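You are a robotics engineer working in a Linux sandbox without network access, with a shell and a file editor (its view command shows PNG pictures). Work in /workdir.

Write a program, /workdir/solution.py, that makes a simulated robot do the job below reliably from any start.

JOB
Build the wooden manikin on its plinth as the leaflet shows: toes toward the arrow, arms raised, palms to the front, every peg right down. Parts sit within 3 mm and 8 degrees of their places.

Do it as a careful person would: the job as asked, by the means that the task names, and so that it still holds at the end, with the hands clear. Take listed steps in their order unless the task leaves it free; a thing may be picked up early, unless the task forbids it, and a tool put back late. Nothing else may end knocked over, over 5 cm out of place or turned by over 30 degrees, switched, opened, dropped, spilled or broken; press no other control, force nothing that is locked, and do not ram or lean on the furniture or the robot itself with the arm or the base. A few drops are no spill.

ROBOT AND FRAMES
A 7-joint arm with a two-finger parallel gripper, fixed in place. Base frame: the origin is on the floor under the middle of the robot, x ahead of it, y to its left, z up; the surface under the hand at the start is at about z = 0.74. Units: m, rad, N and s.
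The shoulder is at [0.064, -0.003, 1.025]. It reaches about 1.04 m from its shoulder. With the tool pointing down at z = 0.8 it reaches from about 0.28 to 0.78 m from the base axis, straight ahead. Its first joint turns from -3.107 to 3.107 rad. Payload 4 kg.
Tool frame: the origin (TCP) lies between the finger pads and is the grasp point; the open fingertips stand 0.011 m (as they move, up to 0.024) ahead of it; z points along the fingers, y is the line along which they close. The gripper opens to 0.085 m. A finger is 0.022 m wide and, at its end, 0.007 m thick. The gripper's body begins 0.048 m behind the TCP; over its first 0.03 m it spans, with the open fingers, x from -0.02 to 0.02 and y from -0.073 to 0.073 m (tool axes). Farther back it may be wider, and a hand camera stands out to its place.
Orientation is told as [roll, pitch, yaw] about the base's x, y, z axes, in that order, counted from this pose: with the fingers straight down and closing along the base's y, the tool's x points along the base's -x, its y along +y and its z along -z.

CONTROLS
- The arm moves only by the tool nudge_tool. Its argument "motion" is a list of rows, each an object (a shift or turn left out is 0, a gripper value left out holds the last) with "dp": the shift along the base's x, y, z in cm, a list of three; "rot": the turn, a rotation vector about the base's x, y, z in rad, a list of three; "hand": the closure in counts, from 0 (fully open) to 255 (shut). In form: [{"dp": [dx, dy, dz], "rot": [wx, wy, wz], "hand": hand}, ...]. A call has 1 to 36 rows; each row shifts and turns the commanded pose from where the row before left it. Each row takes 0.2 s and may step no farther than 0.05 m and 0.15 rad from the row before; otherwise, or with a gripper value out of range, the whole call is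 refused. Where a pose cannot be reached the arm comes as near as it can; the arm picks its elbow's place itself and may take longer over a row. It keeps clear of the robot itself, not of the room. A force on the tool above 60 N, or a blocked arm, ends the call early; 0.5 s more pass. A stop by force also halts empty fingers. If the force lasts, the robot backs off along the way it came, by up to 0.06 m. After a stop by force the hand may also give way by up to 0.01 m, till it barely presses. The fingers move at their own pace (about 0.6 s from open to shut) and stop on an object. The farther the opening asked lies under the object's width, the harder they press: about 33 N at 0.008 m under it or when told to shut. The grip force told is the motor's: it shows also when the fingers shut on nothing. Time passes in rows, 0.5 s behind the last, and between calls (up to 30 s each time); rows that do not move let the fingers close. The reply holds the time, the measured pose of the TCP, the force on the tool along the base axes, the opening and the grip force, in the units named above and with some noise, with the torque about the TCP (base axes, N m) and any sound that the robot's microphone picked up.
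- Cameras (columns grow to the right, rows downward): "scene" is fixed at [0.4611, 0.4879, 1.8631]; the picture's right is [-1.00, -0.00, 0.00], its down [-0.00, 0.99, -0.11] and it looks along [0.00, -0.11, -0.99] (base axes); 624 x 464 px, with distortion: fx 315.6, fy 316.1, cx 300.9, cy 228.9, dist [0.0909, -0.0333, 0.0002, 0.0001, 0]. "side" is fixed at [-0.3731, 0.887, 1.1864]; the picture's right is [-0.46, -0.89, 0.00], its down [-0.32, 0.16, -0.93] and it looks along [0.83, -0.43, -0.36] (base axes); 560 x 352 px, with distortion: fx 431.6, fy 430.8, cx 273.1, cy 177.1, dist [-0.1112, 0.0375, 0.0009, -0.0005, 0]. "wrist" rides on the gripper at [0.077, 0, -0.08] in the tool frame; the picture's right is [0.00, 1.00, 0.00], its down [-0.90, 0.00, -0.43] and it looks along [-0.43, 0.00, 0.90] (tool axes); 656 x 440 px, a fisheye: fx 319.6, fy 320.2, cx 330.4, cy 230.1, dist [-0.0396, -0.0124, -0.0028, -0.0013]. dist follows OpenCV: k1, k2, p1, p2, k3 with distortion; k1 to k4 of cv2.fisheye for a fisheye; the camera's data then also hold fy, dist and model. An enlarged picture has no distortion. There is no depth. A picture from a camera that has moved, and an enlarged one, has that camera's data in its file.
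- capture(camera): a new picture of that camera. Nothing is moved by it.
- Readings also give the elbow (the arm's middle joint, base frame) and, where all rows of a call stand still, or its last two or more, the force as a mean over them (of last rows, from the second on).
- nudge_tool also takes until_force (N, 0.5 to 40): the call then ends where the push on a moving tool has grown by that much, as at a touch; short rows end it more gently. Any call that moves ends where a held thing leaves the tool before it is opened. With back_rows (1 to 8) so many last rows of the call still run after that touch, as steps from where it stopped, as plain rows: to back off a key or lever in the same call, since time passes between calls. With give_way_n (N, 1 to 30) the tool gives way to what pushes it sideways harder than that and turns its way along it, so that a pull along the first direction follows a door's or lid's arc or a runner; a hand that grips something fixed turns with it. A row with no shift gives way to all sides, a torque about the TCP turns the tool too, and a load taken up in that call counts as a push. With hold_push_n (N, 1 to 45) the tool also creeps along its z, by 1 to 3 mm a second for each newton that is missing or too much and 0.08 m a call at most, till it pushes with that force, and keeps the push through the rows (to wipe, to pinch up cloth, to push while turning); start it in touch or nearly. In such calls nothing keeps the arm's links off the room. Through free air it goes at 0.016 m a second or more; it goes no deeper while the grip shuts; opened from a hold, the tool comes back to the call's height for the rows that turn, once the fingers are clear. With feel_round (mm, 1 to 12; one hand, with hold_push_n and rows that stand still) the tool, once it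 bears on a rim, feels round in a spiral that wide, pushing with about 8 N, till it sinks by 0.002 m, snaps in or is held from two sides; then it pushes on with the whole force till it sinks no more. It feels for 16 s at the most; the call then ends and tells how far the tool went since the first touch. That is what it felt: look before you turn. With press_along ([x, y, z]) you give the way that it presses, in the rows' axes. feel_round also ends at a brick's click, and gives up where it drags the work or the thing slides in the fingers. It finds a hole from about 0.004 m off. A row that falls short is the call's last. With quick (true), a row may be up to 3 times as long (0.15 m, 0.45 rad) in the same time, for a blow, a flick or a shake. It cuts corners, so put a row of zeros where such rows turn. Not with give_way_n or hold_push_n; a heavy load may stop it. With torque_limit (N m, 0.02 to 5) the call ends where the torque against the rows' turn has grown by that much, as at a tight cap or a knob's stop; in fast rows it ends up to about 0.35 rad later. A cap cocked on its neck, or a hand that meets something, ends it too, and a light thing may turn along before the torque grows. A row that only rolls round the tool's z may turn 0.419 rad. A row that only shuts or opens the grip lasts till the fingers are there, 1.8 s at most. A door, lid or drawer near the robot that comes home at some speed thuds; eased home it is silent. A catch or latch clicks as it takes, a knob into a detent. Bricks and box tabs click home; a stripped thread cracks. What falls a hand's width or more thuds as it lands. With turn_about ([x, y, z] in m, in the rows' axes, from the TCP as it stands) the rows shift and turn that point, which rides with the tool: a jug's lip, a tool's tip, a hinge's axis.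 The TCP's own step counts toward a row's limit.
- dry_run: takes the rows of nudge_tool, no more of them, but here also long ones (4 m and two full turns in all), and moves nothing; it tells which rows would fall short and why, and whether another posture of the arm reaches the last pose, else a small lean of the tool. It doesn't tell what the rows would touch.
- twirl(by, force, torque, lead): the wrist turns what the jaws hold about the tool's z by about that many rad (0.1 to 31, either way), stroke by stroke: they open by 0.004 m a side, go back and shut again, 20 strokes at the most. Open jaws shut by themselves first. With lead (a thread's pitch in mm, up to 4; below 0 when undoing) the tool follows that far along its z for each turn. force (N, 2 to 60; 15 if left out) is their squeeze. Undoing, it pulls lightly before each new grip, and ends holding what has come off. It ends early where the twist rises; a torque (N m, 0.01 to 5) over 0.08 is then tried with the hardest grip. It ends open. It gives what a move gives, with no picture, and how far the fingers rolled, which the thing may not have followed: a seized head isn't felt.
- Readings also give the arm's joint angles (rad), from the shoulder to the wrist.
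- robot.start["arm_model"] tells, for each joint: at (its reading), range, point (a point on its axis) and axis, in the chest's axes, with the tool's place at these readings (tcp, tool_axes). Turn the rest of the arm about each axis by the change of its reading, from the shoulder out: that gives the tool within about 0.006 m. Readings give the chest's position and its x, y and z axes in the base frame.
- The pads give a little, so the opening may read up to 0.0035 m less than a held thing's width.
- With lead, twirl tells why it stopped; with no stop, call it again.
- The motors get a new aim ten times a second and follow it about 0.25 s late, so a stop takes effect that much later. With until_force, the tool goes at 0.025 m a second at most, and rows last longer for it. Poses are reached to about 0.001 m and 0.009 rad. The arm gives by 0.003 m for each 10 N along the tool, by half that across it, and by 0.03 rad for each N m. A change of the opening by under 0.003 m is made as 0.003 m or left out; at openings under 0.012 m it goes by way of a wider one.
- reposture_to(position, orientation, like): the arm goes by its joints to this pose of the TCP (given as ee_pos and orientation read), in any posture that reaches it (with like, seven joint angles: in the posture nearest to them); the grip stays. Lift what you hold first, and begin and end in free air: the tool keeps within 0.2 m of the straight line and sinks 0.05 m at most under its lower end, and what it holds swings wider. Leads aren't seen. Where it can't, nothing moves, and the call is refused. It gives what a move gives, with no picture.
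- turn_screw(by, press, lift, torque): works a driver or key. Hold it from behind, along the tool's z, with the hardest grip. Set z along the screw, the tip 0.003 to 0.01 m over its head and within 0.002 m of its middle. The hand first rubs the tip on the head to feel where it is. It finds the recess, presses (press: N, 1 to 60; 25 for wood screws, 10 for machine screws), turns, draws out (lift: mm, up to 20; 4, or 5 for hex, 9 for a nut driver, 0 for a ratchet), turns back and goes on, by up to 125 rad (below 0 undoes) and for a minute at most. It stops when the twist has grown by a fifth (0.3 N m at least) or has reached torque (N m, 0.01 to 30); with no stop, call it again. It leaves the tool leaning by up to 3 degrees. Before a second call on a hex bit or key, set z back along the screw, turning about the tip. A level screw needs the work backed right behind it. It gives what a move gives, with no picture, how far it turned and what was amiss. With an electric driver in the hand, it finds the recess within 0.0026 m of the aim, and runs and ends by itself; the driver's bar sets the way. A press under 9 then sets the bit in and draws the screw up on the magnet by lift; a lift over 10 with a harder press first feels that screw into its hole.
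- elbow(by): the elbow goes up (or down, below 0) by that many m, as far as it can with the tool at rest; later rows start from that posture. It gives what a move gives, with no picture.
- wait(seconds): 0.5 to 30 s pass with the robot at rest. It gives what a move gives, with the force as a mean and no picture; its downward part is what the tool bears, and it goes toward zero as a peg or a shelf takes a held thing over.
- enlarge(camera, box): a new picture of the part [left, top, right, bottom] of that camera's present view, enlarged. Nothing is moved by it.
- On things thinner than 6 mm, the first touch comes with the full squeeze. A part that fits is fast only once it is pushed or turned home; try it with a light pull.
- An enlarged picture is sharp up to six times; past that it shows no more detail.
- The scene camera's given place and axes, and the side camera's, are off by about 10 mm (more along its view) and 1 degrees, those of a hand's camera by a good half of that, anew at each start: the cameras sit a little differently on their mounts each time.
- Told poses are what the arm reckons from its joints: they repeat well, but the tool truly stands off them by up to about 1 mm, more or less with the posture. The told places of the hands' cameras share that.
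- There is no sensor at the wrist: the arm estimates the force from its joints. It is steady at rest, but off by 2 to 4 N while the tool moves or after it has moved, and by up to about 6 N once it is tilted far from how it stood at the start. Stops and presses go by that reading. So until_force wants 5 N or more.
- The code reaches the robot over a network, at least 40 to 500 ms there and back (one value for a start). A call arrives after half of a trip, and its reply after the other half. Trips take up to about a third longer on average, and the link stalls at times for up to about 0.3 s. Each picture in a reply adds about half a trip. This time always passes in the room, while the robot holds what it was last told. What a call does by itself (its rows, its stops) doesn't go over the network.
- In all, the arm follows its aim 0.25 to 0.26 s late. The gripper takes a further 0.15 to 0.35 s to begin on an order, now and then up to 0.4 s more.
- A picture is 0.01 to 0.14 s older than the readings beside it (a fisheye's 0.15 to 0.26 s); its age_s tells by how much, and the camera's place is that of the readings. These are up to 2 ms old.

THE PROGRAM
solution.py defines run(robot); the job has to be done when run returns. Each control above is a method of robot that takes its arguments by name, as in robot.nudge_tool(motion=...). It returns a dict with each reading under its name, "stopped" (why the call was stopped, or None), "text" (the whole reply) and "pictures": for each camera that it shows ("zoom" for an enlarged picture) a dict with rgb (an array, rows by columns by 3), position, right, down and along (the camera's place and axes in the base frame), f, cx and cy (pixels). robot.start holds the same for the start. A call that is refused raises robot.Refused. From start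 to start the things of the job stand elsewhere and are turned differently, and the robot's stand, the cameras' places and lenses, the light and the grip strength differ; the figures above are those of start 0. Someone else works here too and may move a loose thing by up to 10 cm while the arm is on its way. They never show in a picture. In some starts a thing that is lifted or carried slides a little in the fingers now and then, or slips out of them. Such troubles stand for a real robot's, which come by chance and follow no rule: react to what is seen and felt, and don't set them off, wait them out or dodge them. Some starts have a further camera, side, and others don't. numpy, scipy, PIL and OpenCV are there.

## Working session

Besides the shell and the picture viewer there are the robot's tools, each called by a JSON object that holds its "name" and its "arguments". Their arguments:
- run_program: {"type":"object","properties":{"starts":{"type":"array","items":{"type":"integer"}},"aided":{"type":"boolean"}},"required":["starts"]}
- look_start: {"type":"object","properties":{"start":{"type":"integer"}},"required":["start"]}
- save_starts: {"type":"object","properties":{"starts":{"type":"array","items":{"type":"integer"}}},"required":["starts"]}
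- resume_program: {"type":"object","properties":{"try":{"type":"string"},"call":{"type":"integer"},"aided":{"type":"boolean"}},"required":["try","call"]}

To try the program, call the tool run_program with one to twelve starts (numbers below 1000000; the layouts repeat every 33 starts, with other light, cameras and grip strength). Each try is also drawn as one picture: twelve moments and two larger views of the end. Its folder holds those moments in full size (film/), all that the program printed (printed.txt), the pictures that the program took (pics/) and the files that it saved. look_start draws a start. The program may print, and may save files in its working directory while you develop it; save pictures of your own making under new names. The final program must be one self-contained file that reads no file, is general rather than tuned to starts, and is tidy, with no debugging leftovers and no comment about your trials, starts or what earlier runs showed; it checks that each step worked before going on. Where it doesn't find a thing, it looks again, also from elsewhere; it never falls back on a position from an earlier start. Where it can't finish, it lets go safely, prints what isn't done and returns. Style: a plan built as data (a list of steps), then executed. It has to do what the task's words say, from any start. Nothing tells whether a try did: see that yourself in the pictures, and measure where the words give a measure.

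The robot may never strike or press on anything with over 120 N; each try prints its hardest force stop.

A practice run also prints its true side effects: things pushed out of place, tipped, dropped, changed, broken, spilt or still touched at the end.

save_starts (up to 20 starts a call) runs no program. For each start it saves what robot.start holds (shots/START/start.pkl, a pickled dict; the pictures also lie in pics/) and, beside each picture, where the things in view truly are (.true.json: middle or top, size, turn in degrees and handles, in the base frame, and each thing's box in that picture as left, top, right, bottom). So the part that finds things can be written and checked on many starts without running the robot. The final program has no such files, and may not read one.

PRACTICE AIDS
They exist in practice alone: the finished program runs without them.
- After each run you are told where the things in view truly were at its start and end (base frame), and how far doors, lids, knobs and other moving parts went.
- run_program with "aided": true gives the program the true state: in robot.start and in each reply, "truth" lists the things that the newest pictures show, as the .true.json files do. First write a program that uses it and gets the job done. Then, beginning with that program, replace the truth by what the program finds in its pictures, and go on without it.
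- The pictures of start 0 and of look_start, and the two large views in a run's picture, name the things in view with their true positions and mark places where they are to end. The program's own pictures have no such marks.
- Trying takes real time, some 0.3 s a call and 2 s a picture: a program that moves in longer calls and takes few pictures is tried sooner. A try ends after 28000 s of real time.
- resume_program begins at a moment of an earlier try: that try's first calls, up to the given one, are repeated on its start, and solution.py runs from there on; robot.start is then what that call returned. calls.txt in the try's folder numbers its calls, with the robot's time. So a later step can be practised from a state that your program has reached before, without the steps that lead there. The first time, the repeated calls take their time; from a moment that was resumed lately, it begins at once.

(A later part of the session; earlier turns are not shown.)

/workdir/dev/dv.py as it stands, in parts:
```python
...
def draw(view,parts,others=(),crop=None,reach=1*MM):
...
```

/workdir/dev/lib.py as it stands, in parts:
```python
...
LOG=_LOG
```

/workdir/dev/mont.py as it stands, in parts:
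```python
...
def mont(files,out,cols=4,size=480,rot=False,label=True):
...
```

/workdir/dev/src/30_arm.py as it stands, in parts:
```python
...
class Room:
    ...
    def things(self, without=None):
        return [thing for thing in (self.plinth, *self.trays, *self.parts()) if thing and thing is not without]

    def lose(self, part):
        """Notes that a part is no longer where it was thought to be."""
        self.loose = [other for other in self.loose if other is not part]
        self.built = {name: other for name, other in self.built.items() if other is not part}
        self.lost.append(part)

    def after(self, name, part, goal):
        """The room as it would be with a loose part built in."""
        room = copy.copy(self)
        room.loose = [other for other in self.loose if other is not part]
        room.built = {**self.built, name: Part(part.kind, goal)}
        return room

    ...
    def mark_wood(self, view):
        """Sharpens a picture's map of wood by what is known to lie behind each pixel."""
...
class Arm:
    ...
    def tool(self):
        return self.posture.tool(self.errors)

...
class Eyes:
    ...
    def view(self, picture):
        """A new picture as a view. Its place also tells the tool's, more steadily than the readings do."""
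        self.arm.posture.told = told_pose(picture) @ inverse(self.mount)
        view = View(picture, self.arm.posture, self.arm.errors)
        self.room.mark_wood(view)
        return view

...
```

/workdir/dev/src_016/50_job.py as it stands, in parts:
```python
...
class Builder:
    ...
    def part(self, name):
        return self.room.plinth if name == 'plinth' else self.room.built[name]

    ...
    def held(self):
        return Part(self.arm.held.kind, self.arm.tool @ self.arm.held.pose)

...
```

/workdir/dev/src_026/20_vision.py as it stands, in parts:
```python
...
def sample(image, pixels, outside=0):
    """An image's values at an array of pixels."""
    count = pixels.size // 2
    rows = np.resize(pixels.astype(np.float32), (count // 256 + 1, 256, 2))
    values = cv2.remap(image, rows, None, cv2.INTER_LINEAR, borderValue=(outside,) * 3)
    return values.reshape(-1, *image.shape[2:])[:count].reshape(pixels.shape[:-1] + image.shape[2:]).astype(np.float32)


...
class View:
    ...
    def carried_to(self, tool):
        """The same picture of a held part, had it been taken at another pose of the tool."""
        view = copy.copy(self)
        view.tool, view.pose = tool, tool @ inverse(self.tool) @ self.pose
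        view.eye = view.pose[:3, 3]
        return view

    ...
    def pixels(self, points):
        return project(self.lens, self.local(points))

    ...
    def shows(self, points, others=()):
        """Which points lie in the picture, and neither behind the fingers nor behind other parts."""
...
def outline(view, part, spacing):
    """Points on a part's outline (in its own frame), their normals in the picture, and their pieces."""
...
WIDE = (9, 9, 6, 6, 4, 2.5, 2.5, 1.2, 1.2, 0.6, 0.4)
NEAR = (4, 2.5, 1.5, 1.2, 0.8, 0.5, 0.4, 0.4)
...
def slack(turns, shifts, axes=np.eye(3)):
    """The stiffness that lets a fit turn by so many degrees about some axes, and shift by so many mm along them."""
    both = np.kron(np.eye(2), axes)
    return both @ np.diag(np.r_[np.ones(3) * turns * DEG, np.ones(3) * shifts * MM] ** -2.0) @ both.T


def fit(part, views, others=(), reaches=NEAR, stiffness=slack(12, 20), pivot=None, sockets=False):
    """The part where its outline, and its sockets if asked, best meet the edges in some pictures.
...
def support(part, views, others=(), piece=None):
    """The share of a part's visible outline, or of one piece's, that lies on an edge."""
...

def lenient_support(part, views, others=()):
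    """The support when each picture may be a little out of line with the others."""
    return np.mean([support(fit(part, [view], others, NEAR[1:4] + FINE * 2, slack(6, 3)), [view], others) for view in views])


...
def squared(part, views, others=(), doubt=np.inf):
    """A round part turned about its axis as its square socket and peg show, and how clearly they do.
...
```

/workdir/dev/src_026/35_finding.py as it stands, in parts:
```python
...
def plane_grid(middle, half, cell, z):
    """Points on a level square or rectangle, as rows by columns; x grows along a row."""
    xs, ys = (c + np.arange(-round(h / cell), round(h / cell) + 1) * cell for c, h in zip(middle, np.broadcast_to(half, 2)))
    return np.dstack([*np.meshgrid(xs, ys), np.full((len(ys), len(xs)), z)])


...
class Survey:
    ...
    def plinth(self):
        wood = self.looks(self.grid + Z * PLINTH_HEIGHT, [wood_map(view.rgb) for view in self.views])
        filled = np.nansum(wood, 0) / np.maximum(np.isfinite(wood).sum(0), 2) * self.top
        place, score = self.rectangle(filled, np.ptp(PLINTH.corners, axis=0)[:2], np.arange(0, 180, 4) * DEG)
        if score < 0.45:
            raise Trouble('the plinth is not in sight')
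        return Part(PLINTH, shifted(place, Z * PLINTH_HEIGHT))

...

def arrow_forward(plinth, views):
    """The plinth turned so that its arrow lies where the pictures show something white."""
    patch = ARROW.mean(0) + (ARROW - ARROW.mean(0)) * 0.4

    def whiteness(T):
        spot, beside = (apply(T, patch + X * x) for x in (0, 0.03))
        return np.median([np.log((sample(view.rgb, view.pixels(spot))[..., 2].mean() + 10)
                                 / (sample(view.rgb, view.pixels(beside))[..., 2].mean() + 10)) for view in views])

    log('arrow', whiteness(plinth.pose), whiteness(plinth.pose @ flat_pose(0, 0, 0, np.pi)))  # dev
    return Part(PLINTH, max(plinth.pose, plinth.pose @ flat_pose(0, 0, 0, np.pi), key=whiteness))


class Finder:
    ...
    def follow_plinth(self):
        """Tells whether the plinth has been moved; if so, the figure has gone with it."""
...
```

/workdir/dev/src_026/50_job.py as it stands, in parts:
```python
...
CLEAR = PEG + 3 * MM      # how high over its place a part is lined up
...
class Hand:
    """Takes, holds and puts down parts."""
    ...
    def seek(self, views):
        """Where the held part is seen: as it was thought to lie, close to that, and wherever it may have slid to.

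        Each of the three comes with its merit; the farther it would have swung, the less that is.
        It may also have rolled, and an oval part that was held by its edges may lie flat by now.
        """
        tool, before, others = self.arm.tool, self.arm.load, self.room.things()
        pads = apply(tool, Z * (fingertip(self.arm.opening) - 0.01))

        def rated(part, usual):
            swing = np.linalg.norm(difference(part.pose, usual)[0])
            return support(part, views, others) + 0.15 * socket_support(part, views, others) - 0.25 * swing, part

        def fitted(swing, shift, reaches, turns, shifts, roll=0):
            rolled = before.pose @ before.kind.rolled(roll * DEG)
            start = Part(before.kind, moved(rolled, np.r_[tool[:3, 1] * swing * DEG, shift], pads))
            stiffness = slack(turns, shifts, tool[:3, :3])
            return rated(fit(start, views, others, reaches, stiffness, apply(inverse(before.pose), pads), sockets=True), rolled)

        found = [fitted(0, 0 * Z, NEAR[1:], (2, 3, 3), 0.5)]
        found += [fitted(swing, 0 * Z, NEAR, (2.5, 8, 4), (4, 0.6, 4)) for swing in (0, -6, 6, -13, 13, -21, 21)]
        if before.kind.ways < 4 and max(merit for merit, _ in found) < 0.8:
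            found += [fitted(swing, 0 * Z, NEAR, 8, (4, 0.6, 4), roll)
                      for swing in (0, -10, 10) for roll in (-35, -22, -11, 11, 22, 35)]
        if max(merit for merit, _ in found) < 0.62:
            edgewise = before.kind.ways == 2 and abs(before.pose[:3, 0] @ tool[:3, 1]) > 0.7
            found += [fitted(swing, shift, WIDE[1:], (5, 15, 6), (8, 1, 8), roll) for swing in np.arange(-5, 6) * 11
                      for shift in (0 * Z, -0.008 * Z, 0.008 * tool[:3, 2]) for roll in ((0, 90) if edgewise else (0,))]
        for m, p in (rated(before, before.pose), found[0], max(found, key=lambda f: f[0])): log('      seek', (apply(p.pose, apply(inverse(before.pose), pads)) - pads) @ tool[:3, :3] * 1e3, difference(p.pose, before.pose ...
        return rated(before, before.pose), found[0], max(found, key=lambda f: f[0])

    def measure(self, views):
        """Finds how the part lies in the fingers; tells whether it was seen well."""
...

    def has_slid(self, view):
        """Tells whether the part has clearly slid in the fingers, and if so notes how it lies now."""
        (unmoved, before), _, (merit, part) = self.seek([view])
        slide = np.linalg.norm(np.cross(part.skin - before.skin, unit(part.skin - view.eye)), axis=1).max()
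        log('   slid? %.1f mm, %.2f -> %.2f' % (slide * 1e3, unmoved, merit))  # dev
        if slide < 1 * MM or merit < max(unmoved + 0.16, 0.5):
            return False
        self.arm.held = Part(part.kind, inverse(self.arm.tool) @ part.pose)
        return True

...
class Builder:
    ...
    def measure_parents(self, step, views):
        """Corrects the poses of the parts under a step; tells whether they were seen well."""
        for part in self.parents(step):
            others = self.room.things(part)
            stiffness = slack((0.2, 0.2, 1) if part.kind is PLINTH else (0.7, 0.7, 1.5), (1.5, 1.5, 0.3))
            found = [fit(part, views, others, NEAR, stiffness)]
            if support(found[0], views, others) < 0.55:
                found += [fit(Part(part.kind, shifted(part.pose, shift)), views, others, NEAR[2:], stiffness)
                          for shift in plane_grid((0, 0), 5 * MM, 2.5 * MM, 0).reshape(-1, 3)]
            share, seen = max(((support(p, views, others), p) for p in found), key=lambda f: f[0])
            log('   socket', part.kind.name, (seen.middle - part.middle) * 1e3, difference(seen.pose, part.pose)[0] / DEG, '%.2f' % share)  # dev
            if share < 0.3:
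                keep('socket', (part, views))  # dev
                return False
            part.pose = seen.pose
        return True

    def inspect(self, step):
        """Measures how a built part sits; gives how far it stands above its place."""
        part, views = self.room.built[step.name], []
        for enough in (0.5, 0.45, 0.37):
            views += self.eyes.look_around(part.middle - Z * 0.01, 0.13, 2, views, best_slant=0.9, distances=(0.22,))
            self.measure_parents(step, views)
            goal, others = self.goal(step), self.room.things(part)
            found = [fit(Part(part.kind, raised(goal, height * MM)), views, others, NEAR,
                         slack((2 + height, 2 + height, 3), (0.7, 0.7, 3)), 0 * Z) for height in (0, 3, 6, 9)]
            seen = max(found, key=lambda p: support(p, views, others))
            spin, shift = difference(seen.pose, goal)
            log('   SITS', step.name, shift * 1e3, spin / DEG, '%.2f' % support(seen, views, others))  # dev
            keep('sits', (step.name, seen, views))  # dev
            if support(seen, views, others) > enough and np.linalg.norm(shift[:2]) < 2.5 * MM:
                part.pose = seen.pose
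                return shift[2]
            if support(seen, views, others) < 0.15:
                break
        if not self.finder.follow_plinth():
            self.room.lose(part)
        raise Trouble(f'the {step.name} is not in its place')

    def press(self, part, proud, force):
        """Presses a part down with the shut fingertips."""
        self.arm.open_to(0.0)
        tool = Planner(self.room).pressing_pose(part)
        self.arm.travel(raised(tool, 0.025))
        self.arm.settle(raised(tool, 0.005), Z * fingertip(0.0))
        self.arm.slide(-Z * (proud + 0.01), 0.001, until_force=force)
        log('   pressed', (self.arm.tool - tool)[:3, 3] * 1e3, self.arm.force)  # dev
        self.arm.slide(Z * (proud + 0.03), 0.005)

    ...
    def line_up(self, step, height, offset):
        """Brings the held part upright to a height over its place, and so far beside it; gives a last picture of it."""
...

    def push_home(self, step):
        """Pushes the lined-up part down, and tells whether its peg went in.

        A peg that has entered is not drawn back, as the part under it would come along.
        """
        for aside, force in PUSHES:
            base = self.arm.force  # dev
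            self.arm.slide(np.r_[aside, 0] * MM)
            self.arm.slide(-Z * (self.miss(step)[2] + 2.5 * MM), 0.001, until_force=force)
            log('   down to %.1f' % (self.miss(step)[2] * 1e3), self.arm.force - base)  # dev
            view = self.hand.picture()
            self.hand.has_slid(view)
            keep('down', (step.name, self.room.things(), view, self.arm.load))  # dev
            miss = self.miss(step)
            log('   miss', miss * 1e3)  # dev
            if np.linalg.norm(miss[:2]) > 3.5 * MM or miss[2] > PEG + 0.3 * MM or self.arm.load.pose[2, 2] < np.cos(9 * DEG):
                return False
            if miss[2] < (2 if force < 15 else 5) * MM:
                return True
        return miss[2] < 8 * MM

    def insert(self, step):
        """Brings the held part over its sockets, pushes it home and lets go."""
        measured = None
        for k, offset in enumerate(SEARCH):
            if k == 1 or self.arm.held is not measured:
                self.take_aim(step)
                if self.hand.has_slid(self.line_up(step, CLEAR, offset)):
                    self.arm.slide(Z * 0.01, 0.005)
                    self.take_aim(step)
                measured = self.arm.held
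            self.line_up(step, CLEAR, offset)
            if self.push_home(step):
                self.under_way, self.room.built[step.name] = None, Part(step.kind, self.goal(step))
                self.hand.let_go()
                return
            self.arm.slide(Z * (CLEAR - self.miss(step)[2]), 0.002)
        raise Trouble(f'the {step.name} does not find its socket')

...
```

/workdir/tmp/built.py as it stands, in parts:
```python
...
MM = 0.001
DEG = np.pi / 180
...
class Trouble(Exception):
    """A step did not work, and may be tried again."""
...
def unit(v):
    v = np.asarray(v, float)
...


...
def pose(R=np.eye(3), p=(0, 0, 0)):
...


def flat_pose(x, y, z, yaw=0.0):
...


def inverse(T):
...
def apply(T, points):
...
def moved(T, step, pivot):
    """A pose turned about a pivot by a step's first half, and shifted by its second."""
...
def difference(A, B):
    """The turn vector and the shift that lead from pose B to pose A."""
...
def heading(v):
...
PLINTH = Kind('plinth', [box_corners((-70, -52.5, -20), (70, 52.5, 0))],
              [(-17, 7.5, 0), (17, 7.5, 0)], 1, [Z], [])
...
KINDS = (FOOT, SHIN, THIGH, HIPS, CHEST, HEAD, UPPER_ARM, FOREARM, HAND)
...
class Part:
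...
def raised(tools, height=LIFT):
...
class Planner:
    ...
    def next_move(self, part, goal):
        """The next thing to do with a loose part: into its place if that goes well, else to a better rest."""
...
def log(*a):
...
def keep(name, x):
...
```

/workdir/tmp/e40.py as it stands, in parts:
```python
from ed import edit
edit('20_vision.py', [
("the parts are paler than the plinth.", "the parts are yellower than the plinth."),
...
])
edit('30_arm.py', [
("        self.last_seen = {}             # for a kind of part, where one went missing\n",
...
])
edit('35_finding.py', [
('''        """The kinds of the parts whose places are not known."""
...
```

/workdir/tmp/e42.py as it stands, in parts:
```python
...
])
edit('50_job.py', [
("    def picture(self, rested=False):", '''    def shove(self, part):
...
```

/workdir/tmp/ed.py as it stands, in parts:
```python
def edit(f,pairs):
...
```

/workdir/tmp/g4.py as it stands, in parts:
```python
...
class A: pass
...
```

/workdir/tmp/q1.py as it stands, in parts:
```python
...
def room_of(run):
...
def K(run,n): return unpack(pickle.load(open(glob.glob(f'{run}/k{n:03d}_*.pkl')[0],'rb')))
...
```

```bash
cd /workdir/tmp; cat > e1.py <<'E'
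from ed import edit
edit('20_vision.py',[('''def lenient_support(''','''def presence(part, views, others=()):
    """The support, lessened where the pictures show little wood within a part's outline."""
    points = apply(part.pose, part.kind.sparse_skin)
    wood = np.concatenate([sample(view.wood, view.pixels(points))[view.shows(points, others)] for view in views])
    return support(part, views, others) * (1 if part.kind is PLINTH else min(wood.sum() / (0.4 * len(wood) + 0.1), 1))


def lenient_support(''')])
edit('35_finding.py',[('''def arrow_forward(''','''def lodged(part, views, others):
    """A part where it hangs or leans on the figure beside its place, if some pictures show it so."""
    leans, shifts = 0.3 * np.array([0 * Z, X, -X, Y, -Y]), plane_grid((0, 0), 0.012, 0.012, 0).reshape(-1, 3)
    found = [fit(Part(part.kind, moved(part.pose, np.r_[lean, shift], part.pose[:3, 3])), views[:4], others, WIDE, slack(20, 15))
             for lean, shift in itertools.product(leans, shifts)]
    found = [(presence(seen, views, others), seen) for seen in found
             if all(np.linalg.norm(seen.middle - other.middle) > 4 * MM for other in (part, *others))]
    share, seen = max(found, key=lambda f: f[0], default=(0, None))
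    log('   lodged? %.2f' % share, *(((seen.middle - part.middle) * 1e3,) if seen else ()))  # dev
    return squared(seen, views, others)[0] if share > 0.6 else None


def arrow_forward(''')])
edit('50_job.py',[
('''        It may also have rolled, and an oval part that was held by its edges may lie flat by now.
''','''        It may also have rolled or come to lean, and an oval part that was held by its edges may lie flat by now.
'''),
('''
        def rated(part, usual):''','''        across = np.cross(tool[:3, 1], before.pose[:3, :3] @ unit(before.kind.spindle[1]))

        def rated(part, usual):'''),
('shifts, roll=0):','shifts, roll=0, lean=0):'),
('np.r_[tool[:3, 1] * swing * DEG, shift], pads','np.r_[(tool[:3, 1] * swing + across * lean) * DEG, shift], pads'),
(('''        if before.kind.ways < 4 and max(merit''','''        if max(merit for merit, _ in found) < 0.62'''),
'''        if max(merit for merit, _ in found) < 0.8:
            found += [fitted(swing, 0 * Z, NEAR, 8, (4, 0.6, 4), lean=lean) for swing in (0, -6, 6) for lean in (-12, -6, 6, 12)]
            found += [fitted(swing, 0 * Z, NEAR, 8, (4, 0.6, 4), roll)
                      for swing in (0, -10, 10) for roll in (-35, -22, -11, 11, 22, 35) if before.kind.ways < 4]
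'''),
(('''    def has_slid(''','''        slide = np.linalg'''),'''    def has_slid(self, view, earlier=None):
        """Tells whether the part has clearly slid in the fingers, and if so notes how it lies now.

        A pose that suits an earlier picture too is so much the less a sign of that.
        """
        (unmoved, before), _, (merit, part) = self.seek([view])
        if earlier:
            views, others = [earlier.carried_to(self.arm.tool)], self.room.things()
            merit -= max(support(part, views, others) - support(before, views, others), 0)
'''),
('''            if support(found[0], views, others) < 0.55:''','''            if presence(found[0], views, others) < 0.55:'''),
('''max(((support(p, views, others), p) for p in found), key=lambda f: f[0])
            log('   socket''','''max(((presence(p, views, others), p) for p in found), key=lambda f: f[0])
            log('   socket'''),
(('''            seen = max(found, key=lambda p: support(p, views, others))''','''    def press('''),
'''            share, seen = max(((presence(p, views, others), p) for p in found), key=lambda f: f[0])
            shift = (seen.pose - goal)[:3, 3]
            log('   SITS', step.name, shift * 1e3, difference(seen.pose, goal)[0] / DEG, '%.2f' % share)  # dev
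            keep('sits', (step.name, seen, views))  # dev
            if share > enough and np.linalg.norm(shift[:2]) < 2.5 * MM:
                part.pose = seen.pose
                return shift[2]
            if share < 0.15:
                break
        if not self.finder.follow_plinth():
            self.room.lose(part, lodged(part, views, others))
        raise Trouble(f'the {step.name} is not in its place')

'''),
('''    def push_home(self, step):''','''    def push_home(self, step, earlier):'''),
('''self.hand.has_slid(view)
''','''self.hand.has_slid(view, earlier)
'''),
('''            self.line_up(step, CLEAR, offset)
            if self.push_home(step):''','''            if self.push_home(step, self.line_up(step, CLEAR, offset)):'''),
])
edit('30_arm.py',[(('''    def lose(self, part):''','''    def after('''),'''    def lose(self, part, seen=None):
        """Notes that a part is no longer where it was thought to be, and where it is seen instead."""
        self.loose = [other for other in self.loose if other is not part]
        self.built = {name: other for name, other in self.built.items() if other is not part}
        (self.loose if seen else self.lost).append(seen or part)

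''')])
E
python3 e1.py; cat > h4.py <<'E'
import os; os.environ['OMP_NUM_THREADS']=os.environ['OPENBLAS_NUM_THREADS']='1'
from q1 import *
import g4,lib,re
LOG[0]=sys.stdout
def hand(run,things,view,load):
    room=room_of(run); room.loose=[p for p in things if p.kind in KINDS]; room.plinth=things[0]
    arm=g4.A(); arm.tool=view.tool; arm.load=load; arm.opening=view.opening; arm.held=Part(load.kind,inverse(arm.tool)@load.pose)
    h=Hand.__new__(Hand); h.arm=arm; h.room=room; room.mark_wood(view); return h
if __name__=='__main__':
  run='/workdir/runs/026_start180'
  o,d=K(run,74),K(run,75)
  load=Part(o[3].kind,d[2].tool@inverse(o[2].tool)@o[3].pose)
  h=hand(run,d[1],d[2],load); print(h.has_slid(d[2],o[2]))
  run='/workdir/runs/026_start195'
  o=K(run,37); h=hand(run,o[1],o[2],o[3]); print(h.has_slid(o[2]))
  d=K(run,35); h=hand(run,d[5],d[3][-1],d[4]); print(h.measure(d[3]))
  name,seen,views=K(run,42); room=h.room
  for v in views: room.mark_wood(v)
  t=time.time(); p=lodged(seen,views,room.things()); print(time.time()-t, p.middle)
  mont([draw(v,[p],room.things()) for v in views],'/workdir/tmp/a.png',3,440)
  b=[q for q in room.loose if q.pose[2,3]>.755 and np.linalg.norm((q.middle-room.plinth.middle)[:2])<.05]
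  room.built={str(i):q for i,q in enumerate(b)}; room.loose=[q for q in room.loose if q not in b]+[p]
  m=Planner(room).next_move(p,raised(flat_pose(*seen.pose[:3,3],heading(seen.pose[:3,0])),-0.003)); print(m and (m.cost,m.width,m.target.final))
E
python3 h4.py
```

```text
       seek [ 0. -0. -0.] [0. 0. 0.] 0.51
       seek [ 0.01 -0.05 -0.  ] [-0.2   0.1  -0.05] 0.52
       seek [-3.44 -0.69  3.39] [ 1.97 -8.85 -0.76] 0.68
    slid? 5.0 mm, 0.51 -> 0.51
False
       seek [ 0. -0. -0.] [0. 0. 0.] 0.55
       seek [-0.03  0.1  -0.02] [ 0.32 -0.27  1.5 ] 0.59
       seek [ 0.35  0.07 -0.35] [ 3.98 -2.12  7.33] 0.80
    slid? 10.3 mm, 0.55 -> 0.80
True
       seek [-0. -0. -0.] [0. 0. 0.] 0.33
       seek [-0.14  0.21  0.18] [ 0.45 -1.84  3.52] 0.48
       seek [-1.03  0.11  1.37] [ 7.64 -3.56  9.67] 0.75
True
    lodged? 0.74 [11.92  5.41 -3.14]
12.890740394592285 [ 0.72 -0.    0.88]
(np.float64(0.32214732376678334), np.float64(0.024200000000000693), True)
```

View /workdir/tmp/a.png

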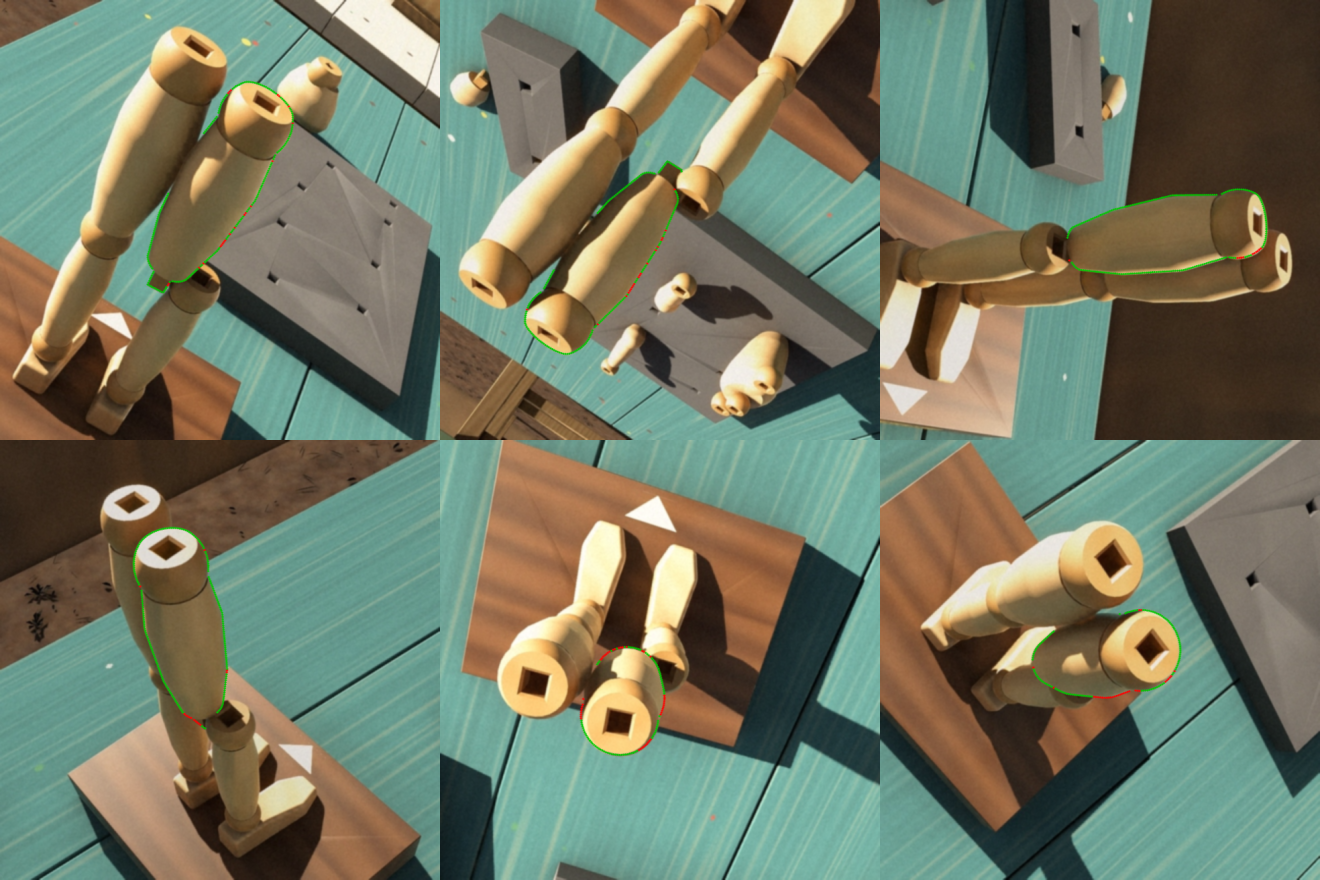

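```bash
cd /workdir/tmp; sed -i '/if load.kind.ways==4: continue/d' g7.py; (timeout 560 python3 g7.py 025 > o25.txt 2>&1 &) ; timeout 560 python3 g7.py 026 > o26.txt 2>&1; sleep 20; cat o25.txt o26.txt
```

```text
025_start153 k087 left upper arm [-0.7  5.7  1.8] [19.2  0.9  5.9]
025_start157 k056 left upper arm [-0.   3.1  0.2] [10.  -0.1  3. ]
025_start158 k078 left forearm [-1.6 -0.6  0.1] [-0.6  1.7 -0.1]
025_start160 k077 left hand [ 0.1  0.1 -0.3] [0.1 1.1 4.3]
151
026_start195 k035 right thigh [  4.3 -10.    2.1] [-8.2 -3.1  0.9]
141
```

```bash
cd /workdir; awk '/== left forearm/{p=1} p{print; if(/SITS/) exit}' runs/025_start158/log.txt | sed 's/  */ /g' | cut -c1-110; cd tmp; cat > h5.py <<'E'
from h4 import *
run='/workdir/runs/025_start158'
d=K(run,78); h=hand(run,d[5],d[3][-1],d[4]); h.room.mark_wood(d[3][0]); print(h.measure(d[3]))
o=K(run,80) if glob.glob(run+'/k080_over*') else K(run,79)
v=d[3][-1]
mont([draw(v,[Part(d[4].kind,v.tool@h.arm.held.pose)]),draw(v,[Part(d[4].kind,v.tool@inverse(o[2].tool)@o[3].pose)])],'/workdir/tmp/a.png',2,600)
E
python3 h5.py
```

```text
1787 == left forearm cost 2.11 final w 15.0 tilts 45 45 tcp [13.48 13.48 34.47]
1794 at pick [ 0.43 -0.05 -0.09] [-0.26 -0.16 -0.09] 0.95
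1799 open 6.3 [ 0.43 -0.09 0.06]
1800 closed 14.8 for 15.0 [1.2 0.6 3.6] 36.7
1816 reposture [-0.03 0.32 0. 1.58 -0.77 1.46 1.93] [-0.05 0.33 -0.03 1.58 -0.76 1.46 1.93]
1820 seek [ 0. -0. -0.] [0. 0. 0.] 0.92
1820 seek [ 0.3 0.13 -0.39] [-0.6 0.54 -0.16] 0.97
1820 seek [0.5 0.31 0.18] [-1.5 2.12 -0.31] 1.01
1820 socket upper arm [ 0.29 -0.18 0.8 ] [-0.57 -0.09 -0.13] 0.88
1831 lined up 2 [0.01 0.28 0.07] [0.27 0.32 0.14]
1831 seek [ 0. -0. -0.] [0. 0. 0.] 0.85
1831 seek [ 0.07 0.02 -0.08] [-0.1 0.08 0. ] 0.84
1831 seek [0.59 0.07 0.09] [-0.35 1.84 -0.09] 0.99
1831 slid? 1.7 mm, 0.85 -> 0.99
1833 lined up 0 [-0.01 0.28 -0.03] [0.27 0.33 0.14]
1837 down to -2.4 [-1.1 -0.4 2.9]
1838 seek [ 0. 0. -0.] [0. 0. 0.] 0.83
1838 seek [-0.01 -0.03 -0.19] [-0.02 -0.28 0.09] 0.83
1838 seek [-0.17 -0.14 -0.94] [ 0.53 -2.02 0.18] 0.99
1838 slid? 2.0 mm, 0.83 -> 0.99
1838 miss [ 0.51 -2.41 -1.77]
1851 socket upper arm [-0.82 -0.55 -0.27] [ 0.04 0.06 -0.33] 0.79
1851 SITS left forearm [ 0.77 0.97 -0.55] [1.19 0.66 0.61] 0.86
       seek [ 0. -0. -0.] [0. 0. 0.] 0.91
       seek [ 0.36  0.17 -0.29] [-0.88  0.86 -0.17] 0.94
       seek [0.56 0.33 0.12] [-1.58  2.15 -0.35] 1.00
True
```

View /workdir/tmp/a.png

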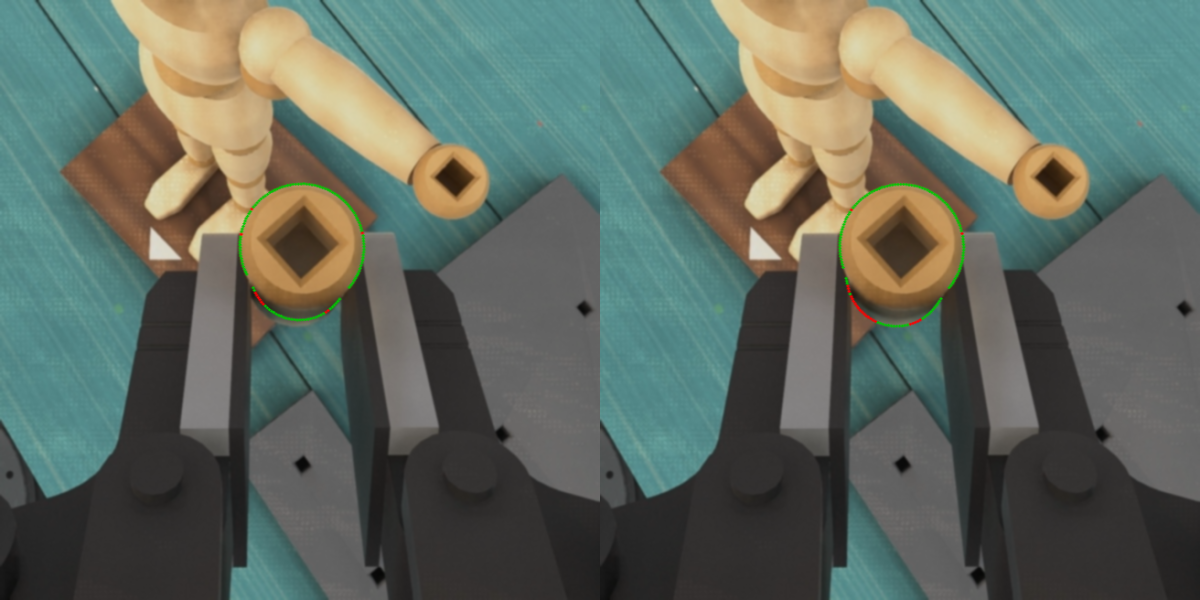

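```bash
cd /workdir; cat dev/src/*.py dev/devhead.py > solution.py; cp -r dev/src dev/src_027; python3 -c "import solution"; for r in runs/026_*; do s=${r##*start}; l=$((s%33)); ls rooms | grep -qx "$l.pkl" || echo "missing $l"; done; ls rooms | head -3
```

```text
0.pkl
1.pkl
10.pkl
```

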